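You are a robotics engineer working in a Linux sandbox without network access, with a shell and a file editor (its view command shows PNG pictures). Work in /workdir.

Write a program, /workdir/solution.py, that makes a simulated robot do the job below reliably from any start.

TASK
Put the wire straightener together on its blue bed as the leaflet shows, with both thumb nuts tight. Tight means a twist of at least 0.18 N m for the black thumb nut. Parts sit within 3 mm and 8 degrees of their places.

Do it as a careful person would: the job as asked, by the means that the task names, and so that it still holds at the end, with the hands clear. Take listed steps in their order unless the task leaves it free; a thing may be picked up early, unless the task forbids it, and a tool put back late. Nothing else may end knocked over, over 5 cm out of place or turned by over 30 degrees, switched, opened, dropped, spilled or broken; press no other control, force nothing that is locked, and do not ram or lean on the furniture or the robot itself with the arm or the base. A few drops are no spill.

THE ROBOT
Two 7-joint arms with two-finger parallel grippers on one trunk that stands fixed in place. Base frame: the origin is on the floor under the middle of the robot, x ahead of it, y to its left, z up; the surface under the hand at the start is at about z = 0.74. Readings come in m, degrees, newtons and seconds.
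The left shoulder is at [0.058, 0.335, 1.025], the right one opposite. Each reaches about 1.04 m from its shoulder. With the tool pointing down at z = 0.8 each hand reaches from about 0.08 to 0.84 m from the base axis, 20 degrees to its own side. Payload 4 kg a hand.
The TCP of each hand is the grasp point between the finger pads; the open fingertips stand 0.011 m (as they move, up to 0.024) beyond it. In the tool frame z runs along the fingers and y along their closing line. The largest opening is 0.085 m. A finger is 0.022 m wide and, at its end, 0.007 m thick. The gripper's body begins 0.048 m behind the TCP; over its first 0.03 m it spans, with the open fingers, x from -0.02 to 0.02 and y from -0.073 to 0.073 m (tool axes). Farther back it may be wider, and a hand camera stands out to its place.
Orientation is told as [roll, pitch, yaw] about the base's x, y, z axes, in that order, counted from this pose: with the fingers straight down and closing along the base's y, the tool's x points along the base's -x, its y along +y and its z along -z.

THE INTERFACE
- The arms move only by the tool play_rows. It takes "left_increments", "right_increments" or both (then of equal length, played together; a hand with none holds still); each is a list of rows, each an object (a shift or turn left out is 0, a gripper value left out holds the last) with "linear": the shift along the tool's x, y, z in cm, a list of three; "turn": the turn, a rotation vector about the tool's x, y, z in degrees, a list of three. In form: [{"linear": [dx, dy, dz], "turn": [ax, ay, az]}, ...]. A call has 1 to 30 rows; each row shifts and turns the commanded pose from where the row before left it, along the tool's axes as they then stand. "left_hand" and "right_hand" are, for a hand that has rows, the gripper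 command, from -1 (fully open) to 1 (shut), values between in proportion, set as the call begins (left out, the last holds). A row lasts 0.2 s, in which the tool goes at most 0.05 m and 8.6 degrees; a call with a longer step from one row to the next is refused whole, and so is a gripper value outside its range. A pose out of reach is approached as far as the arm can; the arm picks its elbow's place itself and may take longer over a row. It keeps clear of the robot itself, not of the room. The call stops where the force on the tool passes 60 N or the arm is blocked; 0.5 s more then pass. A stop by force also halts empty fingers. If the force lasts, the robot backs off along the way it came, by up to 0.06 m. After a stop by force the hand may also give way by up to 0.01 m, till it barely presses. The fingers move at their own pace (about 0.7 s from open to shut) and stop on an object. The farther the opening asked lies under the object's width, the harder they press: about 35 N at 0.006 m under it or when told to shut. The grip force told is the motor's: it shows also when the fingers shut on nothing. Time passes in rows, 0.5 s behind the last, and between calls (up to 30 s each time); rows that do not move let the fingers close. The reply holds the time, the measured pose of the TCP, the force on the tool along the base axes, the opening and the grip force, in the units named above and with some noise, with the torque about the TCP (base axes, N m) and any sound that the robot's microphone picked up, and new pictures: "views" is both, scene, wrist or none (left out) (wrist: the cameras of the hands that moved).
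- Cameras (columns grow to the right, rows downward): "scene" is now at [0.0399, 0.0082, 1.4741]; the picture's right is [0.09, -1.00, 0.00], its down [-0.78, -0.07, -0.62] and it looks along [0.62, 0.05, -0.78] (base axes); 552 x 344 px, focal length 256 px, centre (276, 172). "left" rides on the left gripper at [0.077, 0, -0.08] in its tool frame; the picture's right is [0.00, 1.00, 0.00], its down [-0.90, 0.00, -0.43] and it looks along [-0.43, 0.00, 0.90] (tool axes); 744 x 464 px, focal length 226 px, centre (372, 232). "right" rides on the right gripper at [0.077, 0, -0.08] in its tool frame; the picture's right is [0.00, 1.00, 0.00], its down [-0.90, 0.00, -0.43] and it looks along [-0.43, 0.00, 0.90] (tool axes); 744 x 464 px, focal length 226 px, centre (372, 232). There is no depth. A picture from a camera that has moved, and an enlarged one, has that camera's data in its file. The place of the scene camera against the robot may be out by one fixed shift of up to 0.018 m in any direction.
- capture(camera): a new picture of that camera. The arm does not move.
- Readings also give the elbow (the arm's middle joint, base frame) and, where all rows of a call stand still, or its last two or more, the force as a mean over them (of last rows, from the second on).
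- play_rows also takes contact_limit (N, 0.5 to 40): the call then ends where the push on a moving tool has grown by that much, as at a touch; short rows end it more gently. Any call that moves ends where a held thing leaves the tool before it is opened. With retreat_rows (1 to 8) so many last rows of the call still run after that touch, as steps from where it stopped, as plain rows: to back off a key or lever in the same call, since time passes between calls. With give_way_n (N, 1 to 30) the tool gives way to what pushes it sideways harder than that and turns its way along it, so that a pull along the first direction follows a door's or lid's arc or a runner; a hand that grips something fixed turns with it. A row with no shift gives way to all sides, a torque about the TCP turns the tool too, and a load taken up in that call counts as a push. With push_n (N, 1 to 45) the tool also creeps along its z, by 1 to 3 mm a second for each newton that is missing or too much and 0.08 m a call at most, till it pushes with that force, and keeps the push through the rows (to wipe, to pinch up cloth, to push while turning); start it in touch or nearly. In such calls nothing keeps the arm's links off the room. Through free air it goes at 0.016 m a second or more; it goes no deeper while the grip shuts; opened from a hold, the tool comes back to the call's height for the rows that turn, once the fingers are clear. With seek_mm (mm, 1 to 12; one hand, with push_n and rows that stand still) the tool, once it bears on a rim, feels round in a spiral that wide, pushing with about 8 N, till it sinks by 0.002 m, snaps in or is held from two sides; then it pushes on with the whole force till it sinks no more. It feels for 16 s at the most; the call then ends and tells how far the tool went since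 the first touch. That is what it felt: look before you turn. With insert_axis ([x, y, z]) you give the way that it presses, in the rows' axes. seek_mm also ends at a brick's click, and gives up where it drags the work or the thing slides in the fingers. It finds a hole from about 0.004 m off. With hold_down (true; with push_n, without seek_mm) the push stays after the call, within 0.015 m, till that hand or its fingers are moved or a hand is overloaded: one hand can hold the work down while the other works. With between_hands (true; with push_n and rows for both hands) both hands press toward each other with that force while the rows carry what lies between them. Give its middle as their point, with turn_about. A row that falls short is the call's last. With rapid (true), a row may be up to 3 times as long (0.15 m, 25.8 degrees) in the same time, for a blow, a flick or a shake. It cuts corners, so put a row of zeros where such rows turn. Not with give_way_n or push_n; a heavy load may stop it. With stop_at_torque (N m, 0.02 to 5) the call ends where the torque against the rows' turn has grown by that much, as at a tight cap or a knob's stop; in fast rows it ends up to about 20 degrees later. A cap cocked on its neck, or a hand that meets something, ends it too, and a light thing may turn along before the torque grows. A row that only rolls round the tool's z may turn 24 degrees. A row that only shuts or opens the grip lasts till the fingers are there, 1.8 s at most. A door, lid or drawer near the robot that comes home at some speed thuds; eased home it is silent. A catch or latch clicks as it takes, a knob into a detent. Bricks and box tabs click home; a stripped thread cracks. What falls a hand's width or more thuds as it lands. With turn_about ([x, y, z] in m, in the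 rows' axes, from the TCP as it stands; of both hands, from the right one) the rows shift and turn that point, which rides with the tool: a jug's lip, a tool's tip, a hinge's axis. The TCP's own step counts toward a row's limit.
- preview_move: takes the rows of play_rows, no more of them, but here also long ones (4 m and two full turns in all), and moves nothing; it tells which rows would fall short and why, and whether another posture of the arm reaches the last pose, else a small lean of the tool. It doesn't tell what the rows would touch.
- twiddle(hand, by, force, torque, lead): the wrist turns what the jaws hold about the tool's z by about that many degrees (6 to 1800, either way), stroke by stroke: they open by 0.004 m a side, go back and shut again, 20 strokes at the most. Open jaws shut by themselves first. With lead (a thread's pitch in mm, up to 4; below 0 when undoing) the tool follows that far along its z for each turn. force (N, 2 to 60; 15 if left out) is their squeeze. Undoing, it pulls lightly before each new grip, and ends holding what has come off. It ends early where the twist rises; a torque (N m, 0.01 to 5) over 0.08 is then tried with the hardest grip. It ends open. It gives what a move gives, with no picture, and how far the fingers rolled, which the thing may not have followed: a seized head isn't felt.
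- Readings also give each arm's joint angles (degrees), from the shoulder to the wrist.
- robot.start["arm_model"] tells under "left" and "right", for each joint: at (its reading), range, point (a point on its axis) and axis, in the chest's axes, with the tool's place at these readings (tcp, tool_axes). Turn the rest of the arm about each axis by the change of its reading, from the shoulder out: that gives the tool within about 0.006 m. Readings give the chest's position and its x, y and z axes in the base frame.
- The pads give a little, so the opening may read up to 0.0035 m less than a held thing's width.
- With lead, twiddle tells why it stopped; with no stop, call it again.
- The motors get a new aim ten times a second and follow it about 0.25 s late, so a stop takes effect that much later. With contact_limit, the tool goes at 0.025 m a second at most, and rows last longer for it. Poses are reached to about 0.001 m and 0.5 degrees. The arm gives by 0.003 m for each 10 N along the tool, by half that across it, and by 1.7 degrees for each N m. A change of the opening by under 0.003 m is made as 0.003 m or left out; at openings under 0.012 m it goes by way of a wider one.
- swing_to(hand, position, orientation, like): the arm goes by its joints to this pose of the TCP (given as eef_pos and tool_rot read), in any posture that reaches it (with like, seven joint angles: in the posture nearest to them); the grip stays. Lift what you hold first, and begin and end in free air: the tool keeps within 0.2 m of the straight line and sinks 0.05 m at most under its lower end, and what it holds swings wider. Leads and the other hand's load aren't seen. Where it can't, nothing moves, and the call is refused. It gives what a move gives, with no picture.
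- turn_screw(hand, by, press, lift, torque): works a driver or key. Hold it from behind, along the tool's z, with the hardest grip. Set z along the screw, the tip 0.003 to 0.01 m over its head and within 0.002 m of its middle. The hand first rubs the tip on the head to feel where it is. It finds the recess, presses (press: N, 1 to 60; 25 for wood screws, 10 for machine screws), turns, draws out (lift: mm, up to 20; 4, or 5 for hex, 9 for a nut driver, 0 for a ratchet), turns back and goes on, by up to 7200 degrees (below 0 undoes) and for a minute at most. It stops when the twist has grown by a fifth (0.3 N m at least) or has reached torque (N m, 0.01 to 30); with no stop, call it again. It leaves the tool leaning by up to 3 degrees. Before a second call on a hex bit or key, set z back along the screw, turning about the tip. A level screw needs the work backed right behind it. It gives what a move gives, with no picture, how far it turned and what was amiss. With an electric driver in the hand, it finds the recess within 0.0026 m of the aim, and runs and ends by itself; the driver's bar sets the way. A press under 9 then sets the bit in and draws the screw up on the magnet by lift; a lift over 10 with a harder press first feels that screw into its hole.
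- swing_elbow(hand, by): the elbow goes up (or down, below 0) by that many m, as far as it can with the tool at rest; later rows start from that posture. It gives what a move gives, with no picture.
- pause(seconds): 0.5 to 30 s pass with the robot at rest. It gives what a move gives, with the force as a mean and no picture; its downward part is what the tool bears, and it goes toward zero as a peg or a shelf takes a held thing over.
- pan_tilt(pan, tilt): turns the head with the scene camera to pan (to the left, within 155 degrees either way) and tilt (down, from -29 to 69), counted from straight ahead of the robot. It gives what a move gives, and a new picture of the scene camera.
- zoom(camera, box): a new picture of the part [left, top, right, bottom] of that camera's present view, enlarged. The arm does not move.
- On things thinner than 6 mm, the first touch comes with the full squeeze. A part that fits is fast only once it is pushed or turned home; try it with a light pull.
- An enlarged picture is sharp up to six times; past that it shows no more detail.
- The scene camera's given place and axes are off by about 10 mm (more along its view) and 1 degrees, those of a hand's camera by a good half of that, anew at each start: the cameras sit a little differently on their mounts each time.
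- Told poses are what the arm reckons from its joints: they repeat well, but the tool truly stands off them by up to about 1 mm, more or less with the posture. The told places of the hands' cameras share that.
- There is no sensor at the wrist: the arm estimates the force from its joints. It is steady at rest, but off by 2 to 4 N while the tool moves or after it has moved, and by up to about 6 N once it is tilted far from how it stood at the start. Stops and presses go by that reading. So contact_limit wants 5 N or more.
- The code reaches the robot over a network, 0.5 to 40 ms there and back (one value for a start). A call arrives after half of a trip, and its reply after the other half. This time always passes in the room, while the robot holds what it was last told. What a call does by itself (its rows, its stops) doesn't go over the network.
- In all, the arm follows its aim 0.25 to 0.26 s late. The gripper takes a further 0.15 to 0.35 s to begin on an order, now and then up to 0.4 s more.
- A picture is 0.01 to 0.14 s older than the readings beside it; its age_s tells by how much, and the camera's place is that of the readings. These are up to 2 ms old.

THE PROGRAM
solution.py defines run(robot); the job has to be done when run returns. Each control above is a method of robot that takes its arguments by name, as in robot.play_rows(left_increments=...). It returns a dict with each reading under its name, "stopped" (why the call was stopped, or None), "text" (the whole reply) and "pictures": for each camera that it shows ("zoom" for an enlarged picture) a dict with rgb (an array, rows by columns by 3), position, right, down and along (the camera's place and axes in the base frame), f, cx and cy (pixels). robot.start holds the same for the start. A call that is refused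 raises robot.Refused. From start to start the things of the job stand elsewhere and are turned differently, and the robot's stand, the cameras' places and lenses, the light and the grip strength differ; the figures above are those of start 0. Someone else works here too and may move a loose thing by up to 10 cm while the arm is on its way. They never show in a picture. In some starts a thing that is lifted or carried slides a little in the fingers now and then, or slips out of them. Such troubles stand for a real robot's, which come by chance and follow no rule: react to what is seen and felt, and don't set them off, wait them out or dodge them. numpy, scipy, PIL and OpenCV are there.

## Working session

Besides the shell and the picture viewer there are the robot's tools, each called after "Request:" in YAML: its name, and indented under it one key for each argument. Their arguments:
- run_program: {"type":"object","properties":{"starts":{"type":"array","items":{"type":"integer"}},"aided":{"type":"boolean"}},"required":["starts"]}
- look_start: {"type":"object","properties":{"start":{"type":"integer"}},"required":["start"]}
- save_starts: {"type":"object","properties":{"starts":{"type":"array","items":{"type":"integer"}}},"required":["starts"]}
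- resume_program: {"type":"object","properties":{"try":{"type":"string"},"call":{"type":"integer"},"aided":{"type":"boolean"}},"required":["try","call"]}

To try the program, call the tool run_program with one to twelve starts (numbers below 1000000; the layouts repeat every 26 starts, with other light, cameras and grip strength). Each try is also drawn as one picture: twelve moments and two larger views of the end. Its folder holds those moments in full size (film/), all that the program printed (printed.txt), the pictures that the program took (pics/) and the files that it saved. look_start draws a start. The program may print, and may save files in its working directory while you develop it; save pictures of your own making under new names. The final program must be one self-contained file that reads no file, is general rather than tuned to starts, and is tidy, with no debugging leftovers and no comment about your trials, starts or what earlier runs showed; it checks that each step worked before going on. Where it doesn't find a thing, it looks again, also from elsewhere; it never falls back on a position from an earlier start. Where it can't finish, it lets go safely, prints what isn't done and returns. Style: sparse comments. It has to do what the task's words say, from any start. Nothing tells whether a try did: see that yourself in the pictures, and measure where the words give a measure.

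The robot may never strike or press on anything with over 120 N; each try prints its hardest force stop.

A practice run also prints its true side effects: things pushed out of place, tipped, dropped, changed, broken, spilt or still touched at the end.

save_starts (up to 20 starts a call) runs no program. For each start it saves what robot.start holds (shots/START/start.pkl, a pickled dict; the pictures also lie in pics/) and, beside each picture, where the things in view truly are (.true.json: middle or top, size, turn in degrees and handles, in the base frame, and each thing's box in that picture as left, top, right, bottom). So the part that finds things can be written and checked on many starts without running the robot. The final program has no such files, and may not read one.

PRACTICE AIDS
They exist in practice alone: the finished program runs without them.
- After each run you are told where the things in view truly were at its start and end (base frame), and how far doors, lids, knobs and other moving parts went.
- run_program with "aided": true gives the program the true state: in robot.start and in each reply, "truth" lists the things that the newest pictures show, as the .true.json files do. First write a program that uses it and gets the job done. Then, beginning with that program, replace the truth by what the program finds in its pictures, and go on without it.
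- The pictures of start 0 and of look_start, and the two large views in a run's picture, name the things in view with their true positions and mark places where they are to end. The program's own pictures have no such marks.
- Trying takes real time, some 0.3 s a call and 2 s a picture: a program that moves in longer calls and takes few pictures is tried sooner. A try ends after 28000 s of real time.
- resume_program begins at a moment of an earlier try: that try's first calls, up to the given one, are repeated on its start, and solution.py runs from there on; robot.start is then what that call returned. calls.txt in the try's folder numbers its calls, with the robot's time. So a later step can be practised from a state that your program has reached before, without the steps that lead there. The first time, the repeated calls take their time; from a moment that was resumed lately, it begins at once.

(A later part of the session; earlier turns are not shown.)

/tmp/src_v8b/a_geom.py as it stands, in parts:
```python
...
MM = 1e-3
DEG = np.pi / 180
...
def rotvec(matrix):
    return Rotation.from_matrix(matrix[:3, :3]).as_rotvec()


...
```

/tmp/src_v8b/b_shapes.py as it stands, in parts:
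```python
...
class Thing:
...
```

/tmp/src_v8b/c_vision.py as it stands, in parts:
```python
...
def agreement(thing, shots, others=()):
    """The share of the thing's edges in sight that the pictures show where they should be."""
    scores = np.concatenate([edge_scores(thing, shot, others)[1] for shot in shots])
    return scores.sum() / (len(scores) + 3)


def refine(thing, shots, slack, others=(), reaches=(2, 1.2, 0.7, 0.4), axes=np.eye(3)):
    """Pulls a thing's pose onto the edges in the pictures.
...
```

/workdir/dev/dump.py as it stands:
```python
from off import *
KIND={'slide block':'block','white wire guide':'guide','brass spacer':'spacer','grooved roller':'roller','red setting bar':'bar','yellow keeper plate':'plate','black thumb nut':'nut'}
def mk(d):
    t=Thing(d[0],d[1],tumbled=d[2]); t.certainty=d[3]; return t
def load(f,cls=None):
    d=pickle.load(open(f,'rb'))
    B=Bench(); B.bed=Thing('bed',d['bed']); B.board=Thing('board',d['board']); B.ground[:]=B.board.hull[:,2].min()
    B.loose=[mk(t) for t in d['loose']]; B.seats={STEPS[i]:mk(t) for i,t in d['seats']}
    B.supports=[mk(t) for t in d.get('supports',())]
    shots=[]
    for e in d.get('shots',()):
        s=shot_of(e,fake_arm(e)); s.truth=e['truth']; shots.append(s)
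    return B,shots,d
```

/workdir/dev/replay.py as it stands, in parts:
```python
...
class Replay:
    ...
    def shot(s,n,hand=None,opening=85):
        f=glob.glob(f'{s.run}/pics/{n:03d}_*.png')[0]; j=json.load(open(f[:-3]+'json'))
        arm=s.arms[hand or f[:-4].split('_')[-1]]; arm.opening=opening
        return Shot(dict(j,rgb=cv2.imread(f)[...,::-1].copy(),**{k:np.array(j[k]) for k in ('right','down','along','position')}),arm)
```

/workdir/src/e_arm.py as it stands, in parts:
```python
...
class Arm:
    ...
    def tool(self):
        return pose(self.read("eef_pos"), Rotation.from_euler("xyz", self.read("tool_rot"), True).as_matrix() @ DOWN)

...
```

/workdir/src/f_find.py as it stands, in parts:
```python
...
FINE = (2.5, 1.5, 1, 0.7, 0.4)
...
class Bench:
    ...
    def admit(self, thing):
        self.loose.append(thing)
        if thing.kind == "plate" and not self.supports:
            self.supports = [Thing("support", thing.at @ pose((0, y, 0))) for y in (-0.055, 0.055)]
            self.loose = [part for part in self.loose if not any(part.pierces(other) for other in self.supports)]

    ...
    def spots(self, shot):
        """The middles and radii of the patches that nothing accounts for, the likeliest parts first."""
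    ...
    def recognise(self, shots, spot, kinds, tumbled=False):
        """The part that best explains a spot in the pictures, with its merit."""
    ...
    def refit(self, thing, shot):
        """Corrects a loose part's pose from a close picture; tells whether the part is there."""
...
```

View /workdir/runs/042_start28/film.png

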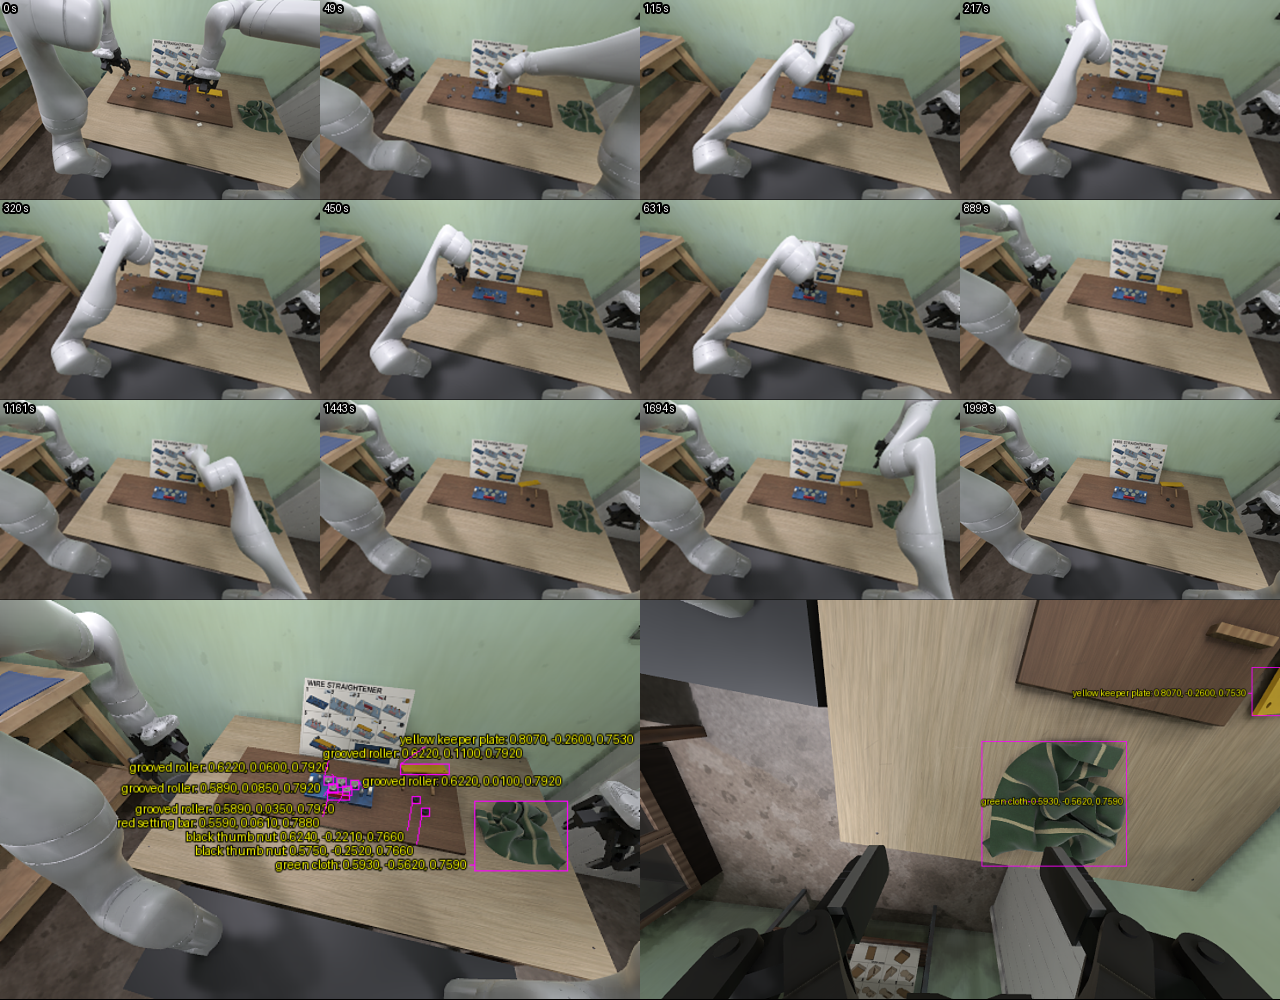

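```bash
cd /workdir; ls runs/042_start28/pics | wc -l; ls runs/042_start28/pics | tail -8; awk '$2>1000' runs/042_start28/calls.txt | awk '{printf "%s:%s:%s ", $1,$2,$4}' | cut -c1-7000; cat dev/mont.py; cat dev/replay.py; cat resbuild.sh; cat dev/t_resume.py
```

```text
404
744_right.json
744_right.png
752_zoom.json
752_zoom.png
754_zoom.json
754_zoom.png
758_right.json
758_right.png
393:1001.5:play_rows 394:1003.0:play_rows 395:1003.0:capture 396:1004.7:play_rows 397:1004.7:capture 398:1012.3:play_rows 399:1013.8:play_rows 400:1016.5:play_rows 401:1018.6:play_rows 402:1019.7:play_rows 403:1022.1:play_rows 404:1022.1:zoom 405:1025.6:play_rows 406:1025.6:zoom 407:1033.5:play_rows 408:1035.2:play_rows 409:1035.2:capture 410:1037.8:play_rows 411:1037.8:capture 412:1044.4:play_rows 413:1046.1:play_rows 414:1048.8:play_rows 415:1050.8:play_rows 416:1051.9:play_rows 417:1053.3:play_rows 418:1053.3:zoom 419:1056.0:play_rows 420:1056.0:zoom 421:1065.6:play_rows 422:1065.6:zoom 423:1074.9:play_rows 424:1077.2:play_rows 425:1077.2:capture 426:1079.5:play_rows 427:1079.5:capture 428:1090.1:play_rows 429:1090.8:play_rows 430:1094.0:play_rows 431:1095.9:play_rows 432:1098.4:play_rows 433:1100.6:play_rows 434:1101.7:play_rows 435:1103.5:play_rows 436:1103.5:zoom 437:1108.7:play_rows 438:1108.7:zoom 439:1116.3:play_rows 440:1116.3:zoom 441:1127.0:play_rows 442:1128.6:play_rows 443:1128.6:capture 444:1131.6:play_rows 445:1133.5:play_rows 446:1133.5:capture 447:1146.2:play_rows 448:1147.1:play_rows 449:1148.6:play_rows 450:1151.1:play_rows 451:1153.0:play_rows 452:1154.1:play_rows 453:1156.2:play_rows 454:1156.2:zoom 455:1161.4:play_rows 456:1161.4:zoom 457:1168.2:play_rows 458:1169.8:play_rows 459:1169.8:capture 460:1170.2:zoom 461:1173.6:play_rows 462:1173.7:zoom 463:1176.9:play_rows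 464:1176.9:zoom 465:1182.5:play_rows 466:1182.6:capture 467:1193.6:play_rows 468:1195.1:play_rows 469:1197.9:play_rows 470:1199.8:play_rows 471:1200.9:play_rows 472:1202.9:play_rows 473:1202.9:zoom 474:1208.2:play_rows 475:1214.8:play_rows 476:1214.8:zoom 477:1220.2:play_rows 478:1221.7:play_rows 479:1221.7:capture 480:1229.0:play_rows 481:1229.7:play_rows 482:1232.3:play_rows 483:1232.3:capture 484:1232.8:zoom 485:1237.5:play_rows 486:1237.5:capture 487:1242.4:play_rows 488:1244.5:play_rows 489:1244.5:capture 490:1249.5:play_rows 491:1249.5:zoom 492:1254.3:play_rows 493:1254.3:zoom 494:1265.0:play_rows 495:1266.9:play_rows 496:1266.9:zoom 497:1274.3:play_rows 498:1274.3:capture 499:1284.8:play_rows 500:1288.9:play_rows 501:1291.1:play_rows 502:1293.7:play_rows 503:1295.6:play_rows 504:1296.7:play_rows 505:1299.4:play_rows 506:1299.4:zoom 507:1303.0:play_rows 508:1304.8:play_rows 509:1304.8:zoom 510:1313.6:play_rows 511:1316.3:play_rows 512:1318.6:play_rows 513:1318.6:capture 514:1321.5:play_rows 515:1321.5:capture 516:1335.1:play_rows 517:1337.3:play_rows 518:1340.0:play_rows 519:1341.9:play_rows 520:1343.0:play_rows 521:1348.5:play_rows 522:1354.4:play_rows 523:1354.4:zoom 524:1360.7:play_rows 525:1361.8:play_rows 526:1366.6:play_rows 527:1366.6:zoom 528:1378.2:play_rows 529:1378.9:play_rows 530:1378.9:zoom 531:1391.2:play_rows 532:1393.7:play_rows 533:1395.4:play_rows 534:1395.4:capture 535:1402.5:play_rows 536:1408.8:play_rows 537:1408.8:capture 538:1422.8:play_rows 539:1429.0:play_rows 540:1430.7:play_rows 541:1433.3:play_rows 542:1435.2:play_rows 543:1436.3:play_rows 544:1442.9:play_rows 545:1449.5:play_rows 546:1449.5:zoom 547:1456.6:play_rows 548:1461.4:play_rows 549:1461.4:zoom 550:1470.0:play_rows 551:1475.0:play_rows 552:1475.0:capture 553:1478.3:play_rows 554:1478.3:capture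 555:1489.2:play_rows 556:1493.2:play_rows 557:1493.9:play_rows 558:1496.6:play_rows 559:1498.5:play_rows 560:1499.8:play_rows 561:1502.4:play_rows 562:1502.5:zoom 563:1505.8:play_rows 564:1505.8:zoom 565:1513.2:play_rows 566:1516.0:play_rows 567:1518.5:play_rows 568:1518.5:capture 569:1518.9:zoom 570:1524.5:play_rows 571:1524.5:zoom 572:1529.2:play_rows 573:1536.0:play_rows 574:1537.8:play_rows 575:1537.8:zoom 576:1548.3:play_rows 577:1549.8:play_rows 578:1556.7:play_rows 579:1556.7:capture 580:1572.1:play_rows 581:1575.9:play_rows 582:1577.4:play_rows 583:1579.9:play_rows 584:1581.8:play_rows 585:1583.0:play_rows 586:1587.2:play_rows 587:1590.8:play_rows 588:1590.8:zoom 589:1595.1:play_rows 590:1598.5:play_rows 591:1598.5:zoom 592:1607.4:play_rows 593:1610.1:play_rows 594:1611.8:play_rows 595:1611.8:capture 596:1614.4:play_rows 597:1614.4:capture 598:1630.6:play_rows 599:1632.5:play_rows 600:1635.1:play_rows 601:1637.2:play_rows 602:1638.3:play_rows 603:1645.0:play_rows 604:1651.2:play_rows 605:1651.2:zoom 606:1658.1:play_rows 607:1663.5:play_rows 608:1663.5:zoom 609:1673.3:play_rows 610:1679.5:play_rows 611:1681.2:play_rows 612:1681.2:capture 613:1687.8:play_rows 614:1693.8:play_rows 615:1693.8:capture 616:1710.7:play_rows 617:1714.7:play_rows 618:1717.2:play_rows 619:1719.7:play_rows 620:1721.6:play_rows 621:1722.7:play_rows 622:1726.2:play_rows 623:1726.3:zoom 624:1731.0:play_rows 625:1731.0:zoom 626:1738.3:play_rows 627:1741.3:play_rows 628:1743.0:play_rows 629:1743.0:capture 630:1747.2:play_rows 631:1747.2:capture 632:1761.2:play_rows 633:1762.9:play_rows 634:1765.5:play_rows 635:1767.5:play_rows 636:1768.6:play_rows 637:1772.5:play_rows 638:1776.3:play_rows 639:1776.3:zoom 640:1782.3:play_rows 641:1782.3:zoom 642:1793.5:play_rows 643:1797.6:play_rows 644:1799.2:play_rows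 645:1799.2:capture 646:1806.6:play_rows 647:1808.7:play_rows 648:1811.5:play_rows 649:1811.6:capture 650:1825.5:play_rows 651:1827.2:play_rows 652:1828.7:play_rows 653:1831.5:play_rows 654:1833.4:play_rows 655:1834.5:play_rows 656:1841.4:play_rows 657:1848.2:play_rows 658:1848.2:zoom 659:1855.1:play_rows 660:1859.8:play_rows 661:1859.8:zoom 662:1868.5:play_rows 663:1874.7:play_rows 664:1876.2:play_rows 665:1876.2:capture 666:1882.1:play_rows 667:1887.3:play_rows 668:1887.3:capture 669:1901.9:play_rows 670:1905.4:play_rows 671:1907.1:play_rows 672:1909.6:play_rows 673:1911.5:play_rows 674:1913.4:play_rows 675:1917.9:play_rows 676:1923.0:play_rows 677:1923.0:zoom 678:1925.6:play_rows 679:1925.6:zoom 680:1935.5:play_rows 681:1937.3:play_rows 682:1940.3:play_rows 683:1942.6:play_rows 684:1942.6:capture 685:1945.4:play_rows 686:1945.4:capture 687:1960.1:play_rows 688:1961.8:play_rows 689:1964.3:play_rows 690:1966.3:play_rows 691:1967.5:play_rows 692:1972.9:play_rows 693:1976.9:play_rows 694:1976.9:zoom 695:1981.0:play_rows 696:1981.0:zoom 697:1989.5:play_rows 698:1992.8:play_rows 699:1995.3:play_rows 700:1995.3:capture 701:1998.2:play_rows 
import sys
from PIL import Image, ImageDraw
def mont(files,out,cols=2,scale=1.0,rot=0):
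    ims=[Image.open(f).convert('RGB') for f in files]
    w=int(max(i.width for i in ims)*scale);h=int(max(i.height for i in ims)*scale)
    W=Image.new('RGB',(w*cols,h*((len(ims)+cols-1)//cols)))
    for k,(im,f) in enumerate(zip(ims,files)):
        if rot: im=im.rotate(rot)
        im=im.resize((int(im.width*scale),int(im.height*scale)),Image.LANCZOS)
        ImageDraw.Draw(im).text((3,3),f.split('/')[-1],fill=(255,255,0))
        W.paste(im,(w*(k%cols),h*(k//cols)))
    W.save(out)
if __name__=='__main__':
    mont(sys.argv[5:],sys.argv[1],int(sys.argv[2]),float(sys.argv[3]),int(sys.argv[4]))
"""calibration and shots from the pictures of any run"""
from dump import *
import json
class Replay:
    def __init__(s,run):
        s.run=run; s.files=sorted(glob.glob(run+'/pics/*.png'))[3:]
        br=pickle.load(open(sorted(glob.glob('/workdir/runs/033_start18/d*_spots.pk'))[0],'rb'))['shots'][0]['bracket']
        s.arms={h:types.SimpleNamespace(name=h,mount=np.eye(4),bracket=br,opening=85) for h in HANDS}
        cache='/tmp/replay_'+os.path.basename(run)+'.pk'
        s.B=B=Bench()
        if not os.path.exists(cache):
            nums=[int(os.path.basename(f)[:3]) for f in s.files]
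            level=TABLE+(BOARD_SIZE[2]+BED_SIZE[2])*MM
            bed=sight_bed(s.shot(nums[0],'right'),level)[1].at; k=1; rounds={}; beds=[]
            for h in ('right','left'):
                rounds[h]=[]
                while len(rounds[h])<6:
                    sh=s.shot(nums[k],h); k+=1
                    score,b=lock_bed(sh,bed)
                    if score>.45: rounds[h].append((sh,matches(b,sh,(),.4*MM)))
                bed=calibrate(s.arms[h],rounds[h],bed); beds.append(bed)
            bed=nudged(beds[0],twist_between(*beds)/2)
            for h in HANDS: calibrate(s.arms[h],rounds[h],bed,.01)
            wides=[s.shot(int(os.path.basename(f)[:3])) for f in s.files[k:] if 'zoom' not in f][:3]
            B.bed=Thing('bed',bed); Scout.map_table(B,wides[:1]); Scout.map_table(B,wides)
            pickle.dump((bed,B.board.at,B.ground,{h:a.mount for h,a in s.arms.items()}),open(cache,'wb'))
        bed,board,B.ground,m=pickle.load(open(cache,'rb'))
        B.bed,B.board=Thing('bed',bed),Thing('board',board)
        for h in HANDS: s.arms[h].mount=m[h]
    def shot(s,n,hand=None,opening=85):
        f=glob.glob(f'{s.run}/pics/{n:03d}_*.png')[0]; j=json.load(open(f[:-3]+'json'))
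        arm=s.arms[hand or f[:-4].split('_')[-1]]; arm.opening=opening
        return Shot(dict(j,rgb=cv2.imread(f)[...,::-1].copy(),**{k:np.array(j[k]) for k in ('right','down','along','position')}),arm)
#!/bin/bash
# RUN DUMP SEED DROPS
cd /workdir; sed "s/@SEED@/$3/; s/@DROPS@/$4/" dev/t_drop.py > /tmp/t_drop.py
sed "s/@RUN@/$1/; s/@DUMP@/$2/; s/@START@/${1##*start}/" dev/t_resume.py >> /tmp/t_drop.py; ./build.sh /tmp/t_drop.py


RUN, DUMP, START = "/workdir/runs/@RUN@", "@DUMP@", @START@
def run(robot):
    import glob, types, os
    global JOB
    start = pickle.load(open(f"/workdir/shots/{START}/start.pkl", "rb"))
    JOB = job = Dropper(types.SimpleNamespace(start=start))
    job.dropped, job.rng = set(), np.random.default_rng(SEED)
    job.arms[0].readings.update(robot.start)
    for arm in job.arms:
        arm.robot, arm.aim = robot, arm.tool
    d = pickle.load(open(glob.glob(f"{RUN}/{DUMP}_*.pk")[0], "rb"))
    def mk(t):
        thing = Thing(t[0], t[1], tumbled=t[2]); thing.certainty = t[3]
        return thing
    job.bed, job.board, job.datums = Thing("bed", d["bed"]), Thing("board", d["board"]), {a: d["bed"] for a in job.arms}
    job.loose, job.seats = [mk(t) for t in d["loose"]], {STEPS[i]: mk(t) for i, t in d["seats"]}
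    if os.path.exists(RUN + "/ground.npz"):
        g = np.load(RUN + "/ground.npz")
        job.ground, job.datums = g["ground"], dict(zip(job.arms, g["datums"]))
        for arm, mount in zip(job.arms, g["mounts"]):
            arm.mount = mount
    else:
        wides = []
        for f in sorted(glob.glob(RUN + "/d*_spots.pk")):
            e = pickle.load(open(f, "rb"))["shots"][0]
            arm = job.arms[HANDS.index(e["hand"])]; arm.mount = e["mount"]; T = e["told"]
            if e["f"] < 300 and len(wides) < 3:
                wides.append(Shot(dict(rgb=e["rgb"], right=T[:3, 0], down=T[:3, 1], along=T[:3, 2], position=T[:3, 3], f=e["f"], cx=e["principal"][0] + .5, cy=e["principal"][1] + .5), types.SimpleNamespace(mount=e["mount"], bracket=e["bracket"], opening=85)))
        job.ground = map_ground(wides, job.board)
    job.survey = lambda: None
    try:
        job.assemble()
    except Trouble as trouble:
        print("Stopped:", trouble)
    job.withdraw()
    log("END", job.arms[0].readings["time"], job.arms[0].readings["snaps"], "pending", len(job.pending(STEPS)))
```

```bash
cd /workdir/runs/042_start28/pics; python3 - <<'EOF'
import glob,json,numpy as np
for f in sorted(glob.glob('*.json')):
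    if int(f[:3])>=380:
        j=json.load(open(f)); print(f[:-5], np.round(j['position'],3).tolist(), np.round(j['along'],2).tolist(), round(j['f']), end=' | ')
EOF
echo; awk '$2>850 && $2<1001' ../calls.txt | awk '{printf "%s:%s:%s ", $1,$2,$4}'; cat $(ls *.json | tail -1)
```

```text
380_zoom [0.524, 0.039, 1.136] [0.31, 0.02, -0.95] 1348 | 385_left [0.545, 0.384, 1.129] [0.23, -0.1, -0.97] 226 | 390_zoom [0.71, -0.115, 0.969] [0.18, -0.25, -0.95] 620 | 392_zoom [0.787, -0.278, 0.936] [-0.4, 0.41, -0.82] 389 | 394_right [0.607, -0.102, 1.134] [0.33, -0.09, -0.94] 226 | 395_zoom [0.607, -0.102, 1.134] [0.33, -0.09, -0.94] 547 | 398_zoom [0.718, -0.151, 0.928] [-0.01, -0.43, -0.9] 257 | 406_zoom [0.715, -0.191, 0.986] [0.03, -0.25, -0.97] 263 | 408_zoom [0.832, -0.323, 0.914] [-0.41, 0.5, -0.76] 277 | 412_right [0.625, -0.213, 1.133] [0.33, -0.09, -0.94] 226 | 414_right [0.669, -0.185, 1.132] [0.31, -0.2, -0.93] 226 | 421_zoom [0.799, -0.241, 0.966] [-0.23, 0.1, -0.97] 248 | 423_zoom [0.764, -0.393, 0.885] [0.03, 0.8, -0.6] 276 | 426_right [0.664, -0.272, 1.129] [0.31, 0.2, -0.93] 226 | 428_right [0.679, -0.22, 1.13] [0.27, 0.08, -0.96] 226 | 436_zoom [0.817, -0.226, 0.961] [-0.23, -0.11, -0.97] 248 | 438_zoom [0.704, -0.1, 0.894] [0.36, -0.67, -0.65] 258 | 441_right [0.644, -0.253, 1.12] [0.41, -0.04, -0.91] 226 | 443_right [0.69, -0.241, 1.133] [0.27, -0.08, -0.96] 226 | 450_zoom [0.782, -0.202, 0.965] [0.03, -0.25, -0.97] 263 | 452_zoom [0.773, -0.064, 0.888] [0.03, -0.8, -0.6] 274 | 455_right [0.605, -0.148, 1.09] [0.56, -0.24, -0.79] 226 | 457_right [0.664, -0.213, 1.123] [0.42, -0.11, -0.9] 226 | 465_zoom [0.726, -0.169, 0.944] [0.4, -0.38, -0.84] 292 | 467_zoom [0.694, -0.034, 0.882] [0.49, -0.66, -0.57] 250 | 469_zoom [0.77, -0.328, 0.909] [-0.07, 0.72, -0.69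] 226 | 472_right [0.706, -0.318, 1.124] [0.24, 0.33, -0.91] 226 | 474_right [0.647, -0.191, 1.117] [0.4, 0.04, -0.91] 226 | 484_zoom [0.706, -0.15, 0.935] [0.49, -0.37, -0.79] 295 | 486_zoom [0.782, -0.037, 0.914] [-0.13, -0.62, -0.77] 226 | 488_zoom [0.8, -0.295, 0.939] [-0.12, 0.53, -0.84] 268 | 491_right [0.634, -0.235, 1.111] [0.5, 0.02, -0.87] 226 | 494_right [0.646, -0.107, 1.091] [0.49, -0.36, -0.79] 226 | 502_zoom [0.755, -0.275, 0.956] [0.24, 0.33, -0.91] 281 | 505_zoom [0.8, -0.13, 0.914] [-0.13, -0.62, -0.77] 232 | 508_right [0.752, -0.241, 1.142] [0.13, -0.08, -0.99] 226 | 509_zoom [0.752, -0.241, 1.142] [0.13, -0.08, -0.99] 562 | 511_zoom [0.744, -0.283, 0.944] [0.23, 0.1, -0.97] 242 | 513_zoom [0.741, -0.103, 0.901] [0.24, -0.71, -0.66] 226 | 515_right [0.71, -0.154, 1.124] [0.24, -0.32, -0.92] 226 | 522_zoom [0.746, -0.205, 0.954] [0.12, -0.16, -0.98] 230 | 525_zoom [0.739, -0.364, 0.9] [0.24, 0.71, -0.66] 261 | 528_right [0.657, -0.386, 1.09] [0.42, 0.43, -0.8] 226 | 533_right [0.485, -0.19, 1.124] [0.4, -0.15, -0.9] 226 | 534_zoom [0.485, -0.191, 1.124] [0.4, -0.15, -0.9] 841 | 536_right [0.485, 0.03, 1.127] [0.4, 0.04, -0.91] 226 | 539_left [0.572, 0.315, 1.131] [0.11, 0.2, -0.97] 226 | 541_zoom [0.763, -0.207, 0.939] [0.12, -0.16, -0.98] 262 | 543_zoom [0.738, -0.082, 0.856] [0.3, -0.82, -0.49] 263 | 546_zoom [0.64, -0.19, 0.868] [0.83, -0.23, -0.51] 262 | 548_left [0.655, -0.175, 1.096] [0.37, -0.09, -0.92] 226 | 557_zoom [0.787, -0.312, 0.949] [-0.02, 0.25, -0.97] 226 | 560_zoom [0.743, -0.147, 0.921] [0.16, -0.56, -0.82] 247 | 564_right [0.661, -0.32, 1.113] [0.37, 0.09, -0.92] 226 | 566_right [0.622, -0.288, 1.1] [0.52, 0.05, -0.85] 226 | 574_zoom [0.762, -0.191, 0.955] [0.09, -0.16, -0.98] 226 | 579_zoom [0.803, -0.374, 0.911] [-0.13, 0.62, -0.77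] 245 | 582_zoom [0.636, -0.189, 0.887] [0.83, -0.24, -0.51] 253 | 586_right [0.661, -0.313, 1.115] [0.38, 0.28, -0.88] 226 | 589_right [0.693, -0.164, 1.122] [0.23, -0.11, -0.97] 226 | 599_zoom [0.738, -0.336, 0.934] [0.3, 0.52, -0.8] 296 | 602_zoom [0.817, -0.17, 0.937] [-0.11, -0.37, -0.92] 244 | 605_left [0.614, -0.165, 1.078] [0.5, -0.12, -0.86] 226 | 607_left [0.714, -0.172, 1.11] [0.23, -0.1, -0.97] 226 | 615_zoom [0.738, -0.252, 0.948] [0.41, -0.04, -0.91] 266 | 617_zoom [0.678, -0.093, 0.868] [0.56, -0.67, -0.49] 291 | 621_right [0.718, -0.322, 1.126] [0.23, 0.1, -0.97] 226 | 622_zoom [0.718, -0.322, 1.126] [0.23, 0.1, -0.97] 597 | 625_zoom [0.783, -0.253, 0.956] [-0.03, 0.0, -1.0] 288 | 629_zoom [0.693, -0.383, 0.87] [0.56, 0.67, -0.49] 346 | 633_right [0.67, -0.4, 1.087] [0.37, 0.46, -0.81] 226 | 642_zoom [0.85, -0.293, 0.951] [-0.34, 0.16, -0.93] 269 | 645_zoom [0.805, -0.14, 0.913] [-0.05, -0.68, -0.73] 291 | 650_right [0.626, -0.338, 1.092] [0.5, 0.12, -0.86] 226 | 652_right [0.676, -0.104, 1.092] [0.37, -0.47, -0.8] 226 | 660_zoom [0.748, -0.21, 0.952] [0.23, -0.11, -0.97] 243 | 663_zoom [0.81, -0.389, 0.91] [-0.04, 0.68, -0.74] 295 | 667_right [0.686, -0.302, 1.124] [0.26, 0.23, -0.94] 226 | 671_right [0.711, -0.38, 1.11] [0.26, 0.42, -0.87] 226 | 679_zoom [0.741, -0.295, 0.948] [0.37, 0.09, -0.92] 234 | 681_zoom [0.83, -0.143, 0.932] [-0.22, -0.47, -0.86] 280 | 685_right [0.744, -0.225, 1.138] [0.13, -0.17, -0.98] 226 | 687_right [0.631, -0.169, 1.085] [0.56, -0.24, -0.79] 226 | 695_zoom [0.817, -0.342, 0.942] [-0.11, 0.37, -0.92] 230 | 697_zoom [0.692, -0.207, 0.9] [0.69, -0.31, -0.65] 248 | 702_right [0.613, -0.126, 1.064] [0.6, -0.31, -0.74] 226 | 706_right [0.644, -0.3, 1.095] [0.51, 0.05, -0.86] 226 | 715_zoom [0.744, -0.322, 0.933] [0.3, 0.43, -0.85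] 247 | 718_zoom [0.847, -0.21, 0.942] [-0.24, -0.33, -0.91] 258 | 722_right [0.74, -0.288, 1.136] [0.13, 0.17, -0.98] 226 | 725_left [0.604, -0.151, 1.048] [0.6, -0.19, -0.77] 226 | 735_zoom [0.763, -0.244, 0.942] [0.2, -0.02, -0.98] 226 | 737_zoom [0.773, -0.214, 0.938] [0.12, -0.16, -0.98] 233 | 742_right [0.716, -0.263, 1.132] [0.27, -0.08, -0.96] 226 | 744_right [0.761, -0.353, 1.126] [0.09, 0.16, -0.98] 226 | 752_zoom [0.808, -0.272, 0.963] [-0.01, -0.02, -1.0] 230 | 754_zoom [0.681, -0.14, 0.873] [0.61, -0.6, -0.51] 336 | 758_right [0.639, -0.245, 1.104] [0.43, -0.13, -0.89] 226 | 
330:853.0:play_rows 331:853.0:zoom 332:860.7:play_rows 333:860.7:capture 334:861.1:zoom 335:865.4:play_rows 336:865.4:capture 337:865.8:zoom 338:872.4:play_rows 339:879.2:play_rows 340:880.0:play_rows 341:881.5:play_rows 342:881.5:capture 343:888.9:play_rows 344:889.6:play_rows 345:893.6:play_rows 346:893.6:zoom 347:897.6:play_rows 348:897.6:zoom 349:906.1:play_rows 350:906.1:capture 351:906.5:zoom 352:910.6:play_rows 353:911.9:play_rows 354:911.9:zoom 355:913.6:play_rows 356:915.9:play_rows 357:917.0:play_rows 358:918.5:play_rows 359:920.4:play_rows 360:921.5:play_rows 361:923.3:play_rows 362:923.4:zoom 363:928.0:play_rows 364:928.0:zoom 365:936.6:play_rows 366:937.9:play_rows 367:937.9:capture 368:939.8:play_rows 369:939.8:capture 370:948.8:play_rows 371:950.5:play_rows 372:953.2:play_rows 373:955.2:play_rows 374:956.3:play_rows 375:958.1:play_rows 376:958.1:zoom 377:961.2:play_rows 378:961.2:zoom 379:968.9:play_rows 380:970.4:play_rows 381:970.4:capture 382:973.0:play_rows 383:973.0:capture 384:981.7:play_rows 385:983.4:play_rows 386:985.9:play_rows 387:988.0:play_rows 388:989.2:play_rows 389:991.0:play_rows 390:991.0:zoom 391:994.8:play_rows 392:994.8:zoom {"position": [0.6387, -0.2451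, 1.104], "right": [0.8579, -0.253, 0.4472], "down": [-0.2846, -0.9586, 0.0036], "along": [0.4278, -0.1304, -0.8944], "f": 226.5, "cx": 372.0, "cy": 232.0, "age_s": 0.125}
```

```bash
cd /workdir/runs/042_start28/pics; ls *.png | awk -F_ '$1>=330 && $1<=414' | tr '\n' ' '; python3 /workdir/dev/mont.py /tmp/m.png 4 0.5 0 $(ls *.png | awk -F_ '$1>=350 && $1<=414')
```

```text
330_zoom.png 333_zoom.png 336_zoom.png 338_zoom.png 340_zoom.png 343_zoom.png 345_zoom.png 347_zoom.png 349_zoom.png 352_zoom.png 355_zoom.png 363_zoom.png 365_zoom.png 369_right.png 370_zoom.png 372_zoom.png 374_zoom.png 376_right.png 377_zoom.png 379_right.png 380_zoom.png 385_left.png 390_zoom.png 392_zoom.png 394_right.png 395_zoom.png 398_zoom.png 406_zoom.png 408_zoom.png 412_right.png 414_right.png 
```

View /tmp/m.png

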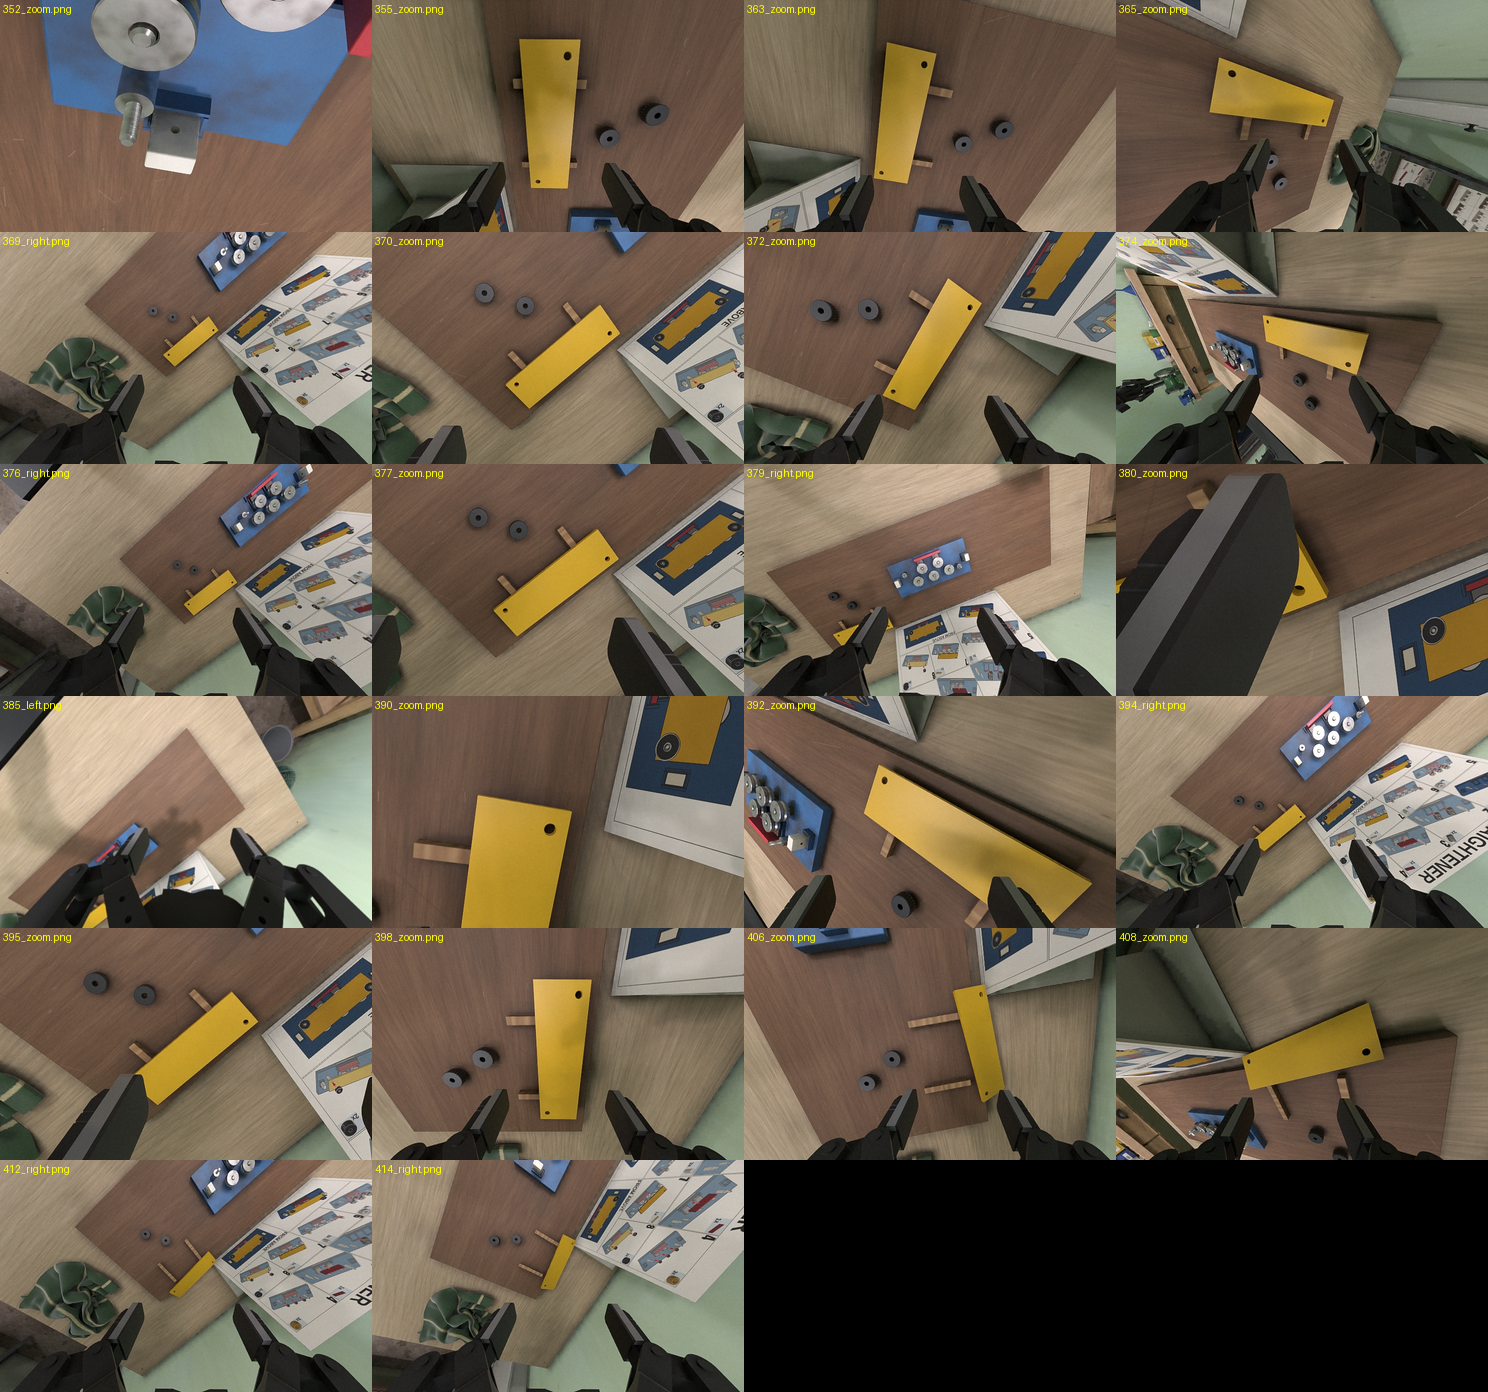

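```bash
cd /workdir/runs/042_start28/pics; python3 /workdir/dev/mont.py /tmp/m.png 6 0.33 0 $(ls *.png | awk -F_ '$1>=30 && $1<=125'); cat /tmp/py; cat /workdir/dev/dump.py
```

```text
#!/bin/bash
PYTHONPATH=/workdir/dev:$PYTHONPATH exec python3 "$@"
from off import *
KIND={'slide block':'block','white wire guide':'guide','brass spacer':'spacer','grooved roller':'roller','red setting bar':'bar','yellow keeper plate':'plate','black thumb nut':'nut'}
def mk(d):
    t=Thing(d[0],d[1],tumbled=d[2]); t.certainty=d[3]; return t
def load(f,cls=None):
    d=pickle.load(open(f,'rb'))
    B=Bench(); B.bed=Thing('bed',d['bed']); B.board=Thing('board',d['board']); B.ground[:]=B.board.hull[:,2].min()
    B.loose=[mk(t) for t in d['loose']]; B.seats={STEPS[i]:mk(t) for i,t in d['seats']}
    B.supports=[mk(t) for t in d.get('supports',())]
    shots=[]
    for e in d.get('shots',()):
        s=shot_of(e,fake_arm(e)); s.truth=e['truth']; shots.append(s)
    return B,shots,d
```

View /tmp/m.png

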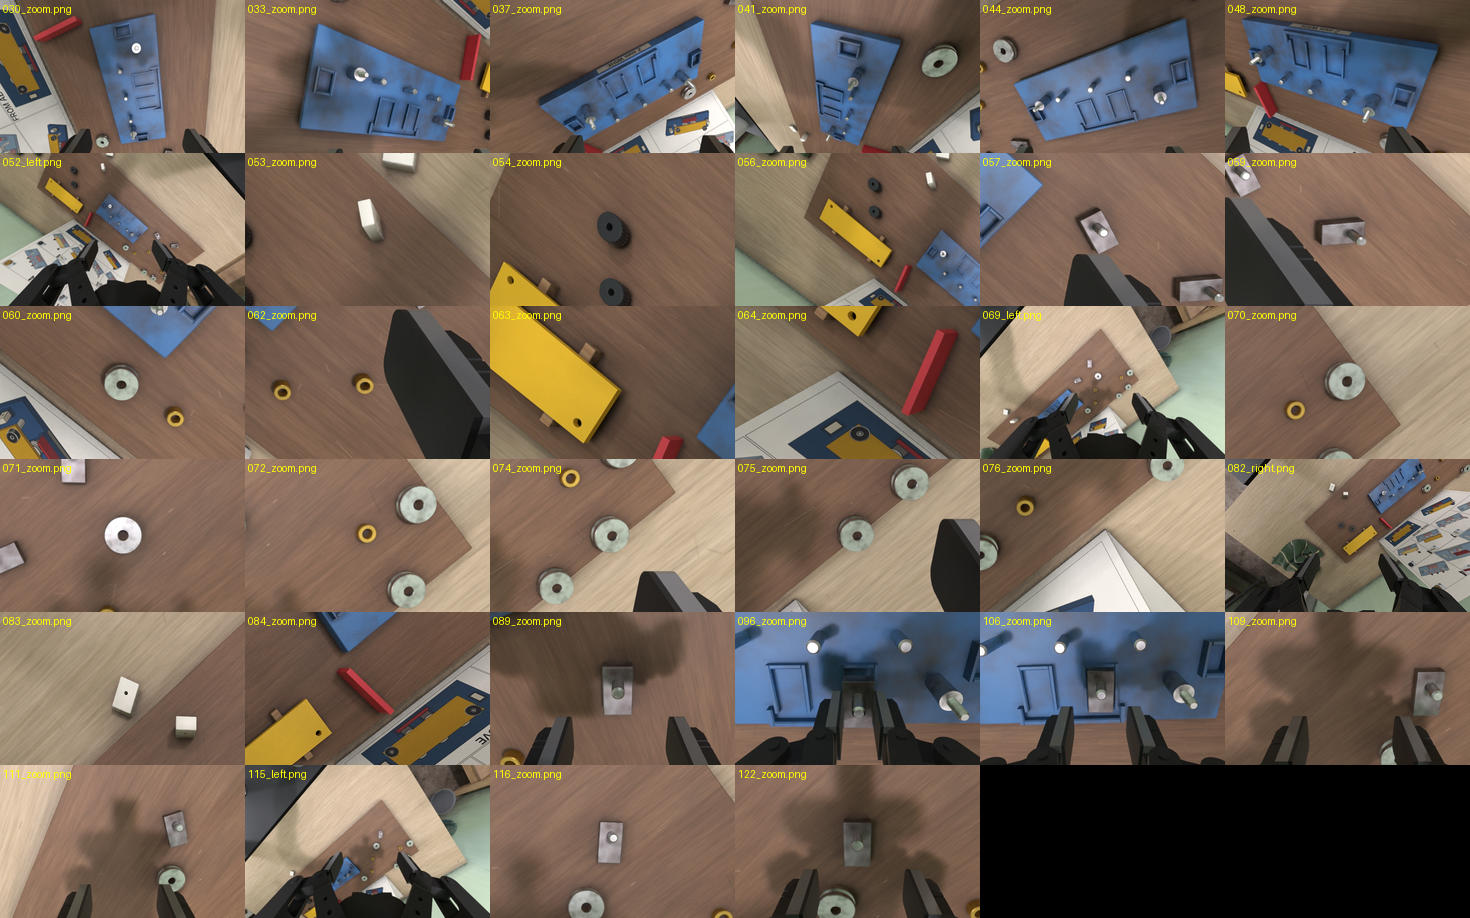

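```bash
cd /workdir; cat > /tmp/r28.py <<'EOF'
from replay import *
np.set_printoptions(precision=1,suppress=True,linewidth=200)
R=Replay('/workdir/runs/042_start28'); B=R.B
print('bed',B.bed.at[:3,3]/MM,'board',B.board.at[:3,3]/MM, {h:a.mount[:3,3]/MM for h,a in R.arms.items()})
w=R.shot(52)
sp=[s for s in B.spots(w) if s[1]>0.06]; print([(s/MM,r) for s,r in sp])
z=R.shot(56,'left')
m,t=B.recognise([z],sp[0][0],['plate']); print(m,t.centre/MM,rotvec(t.at)/DEG, agreement(t,[z],B.things))
B.admit(t)
s=R.shot(355,'right',82)
print(B.refit(t,s), t.centre/MM, rotvec(t.at)/DEG, agreement(t,[s],B.things), 'tool', s.tool[:3,3]/MM, s.tool[:3,2]*100)
t2=Thing('plate',t.at.copy()); print(refine(t2,[s],(5,5,10,2,2,5),(),FINE), t2.centre/MM, rotvec(t2.at)/DEG)
EOF
time /tmp/py /tmp/r28.py; tail -3 log.txt
```

```text
bed [605.   60.1 774.1] board [604.5  60.5 756.6] {'left': array([-2.5,  7. , -0.8]), 'right': array([-2.4, -2.2,  9.3])}
[(array([ 702.5, -240.4,  763.9]), np.float64(0.1068983369700066)), (array([723.5, -70.9, 763.9]), np.float64(0.06537584244446686))]
0.6251455161815616 [ 695.6 -222.4  780.4] [   0.     0.1 -179.9] 0.6336176311563367
True [ 700.6 -228.8  777.4] [ -0.1  -0.1 179.9] 0.5229100565405388 tool [ 695.1 -222.1  848. ] [   0.4   -0.2 -100. ]
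0.9498698710833037 [ 699.8 -229.6  772.5] [  0.2   0.3 179.9]
  in hand 0.67 [0.38, 0.46, 0.07] [0.05, -1.77, 0.19]
refit roller 0.67 3.0 0.73
refit plate 0.52 2.0 0.52
real	0m40.566s
user	0m45.331s
sys	0m1.893s
```

```bash
cd /workdir/runs/042_start28/pics; python3 /workdir/dev/mont.py /tmp/m.png 5 0.4 0 $(ls *zoom.png | awk -F_ '$1>=406' | awk 'NR%2==0' | head -25); sed -n 1,40p /workdir/dev/off.py
```

```text
"""offline access to the program's code and to logged shots"""
import pickle,glob,sys,os,types,numpy as np
src=''.join(open(f).read() for f in sorted(glob.glob('/workdir/src/[a-y]_*.py')))
open('/tmp/sol_%d.py'%os.getpid(),'w').write(src)
exec(compile(src,'/tmp/sol_%d.py'%os.getpid(),'exec'))
def fake_arm(m):
    return types.SimpleNamespace(name=m['hand'],mount=m['mount'],bracket=m['bracket'],opening=85)
def shot_of(e,arm):
    arm.opening=e['opening']; T=e['told']
    return Shot(dict(rgb=e['rgb'],right=T[:3,0],down=T[:3,1],along=T[:3,2],position=T[:3,3],f=e['f'],cx=e['principal'][0]+.5,cy=e['principal'][1]+.5),arm)
def load_log(f,arms=None):
    log=pickle.load(open(f,'rb'))
    arms=arms or {e['hand']:fake_arm(e) for e in log if e['tag']=='mount'}
    for e in log:
        if 'rgb' in e: e['shot']=shot_of(e,arms[e['hand']])
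    return log,arms
def draw(shot,things,others=(),color=(0,255,0),img=None):
    img=shot.rgb.copy() if img is None else img
    for t in things:
        for u,v in shot.outline(t,others)[1]: cv2.circle(img,(int(round(u*4)),int(round(v*4))),4,color,-1,cv2.LINE_AA,2)
    return img
def sheet(ims,out='/tmp/m.png',cols=4,size=(372,232)):
    W=np.zeros((size[1]*((len(ims)+cols-1)//cols),size[0]*cols,3),np.uint8)
    for k,im in enumerate(ims):
        lab=None
        if isinstance(im,tuple): im,lab=im
        im=cv2.resize(im,size,interpolation=cv2.INTER_AREA)
        if im.ndim==2: im=np.dstack([im]*3)
        if lab: cv2.putText(im,lab,(3,12),0,0.42,(255,255,0),1,cv2.LINE_AA)
        W[k//cols*size[1]:][:size[1],k%cols*size[0]:][:,:size[0]]=im
    cv2.imwrite(out,W[...,::-1])
```

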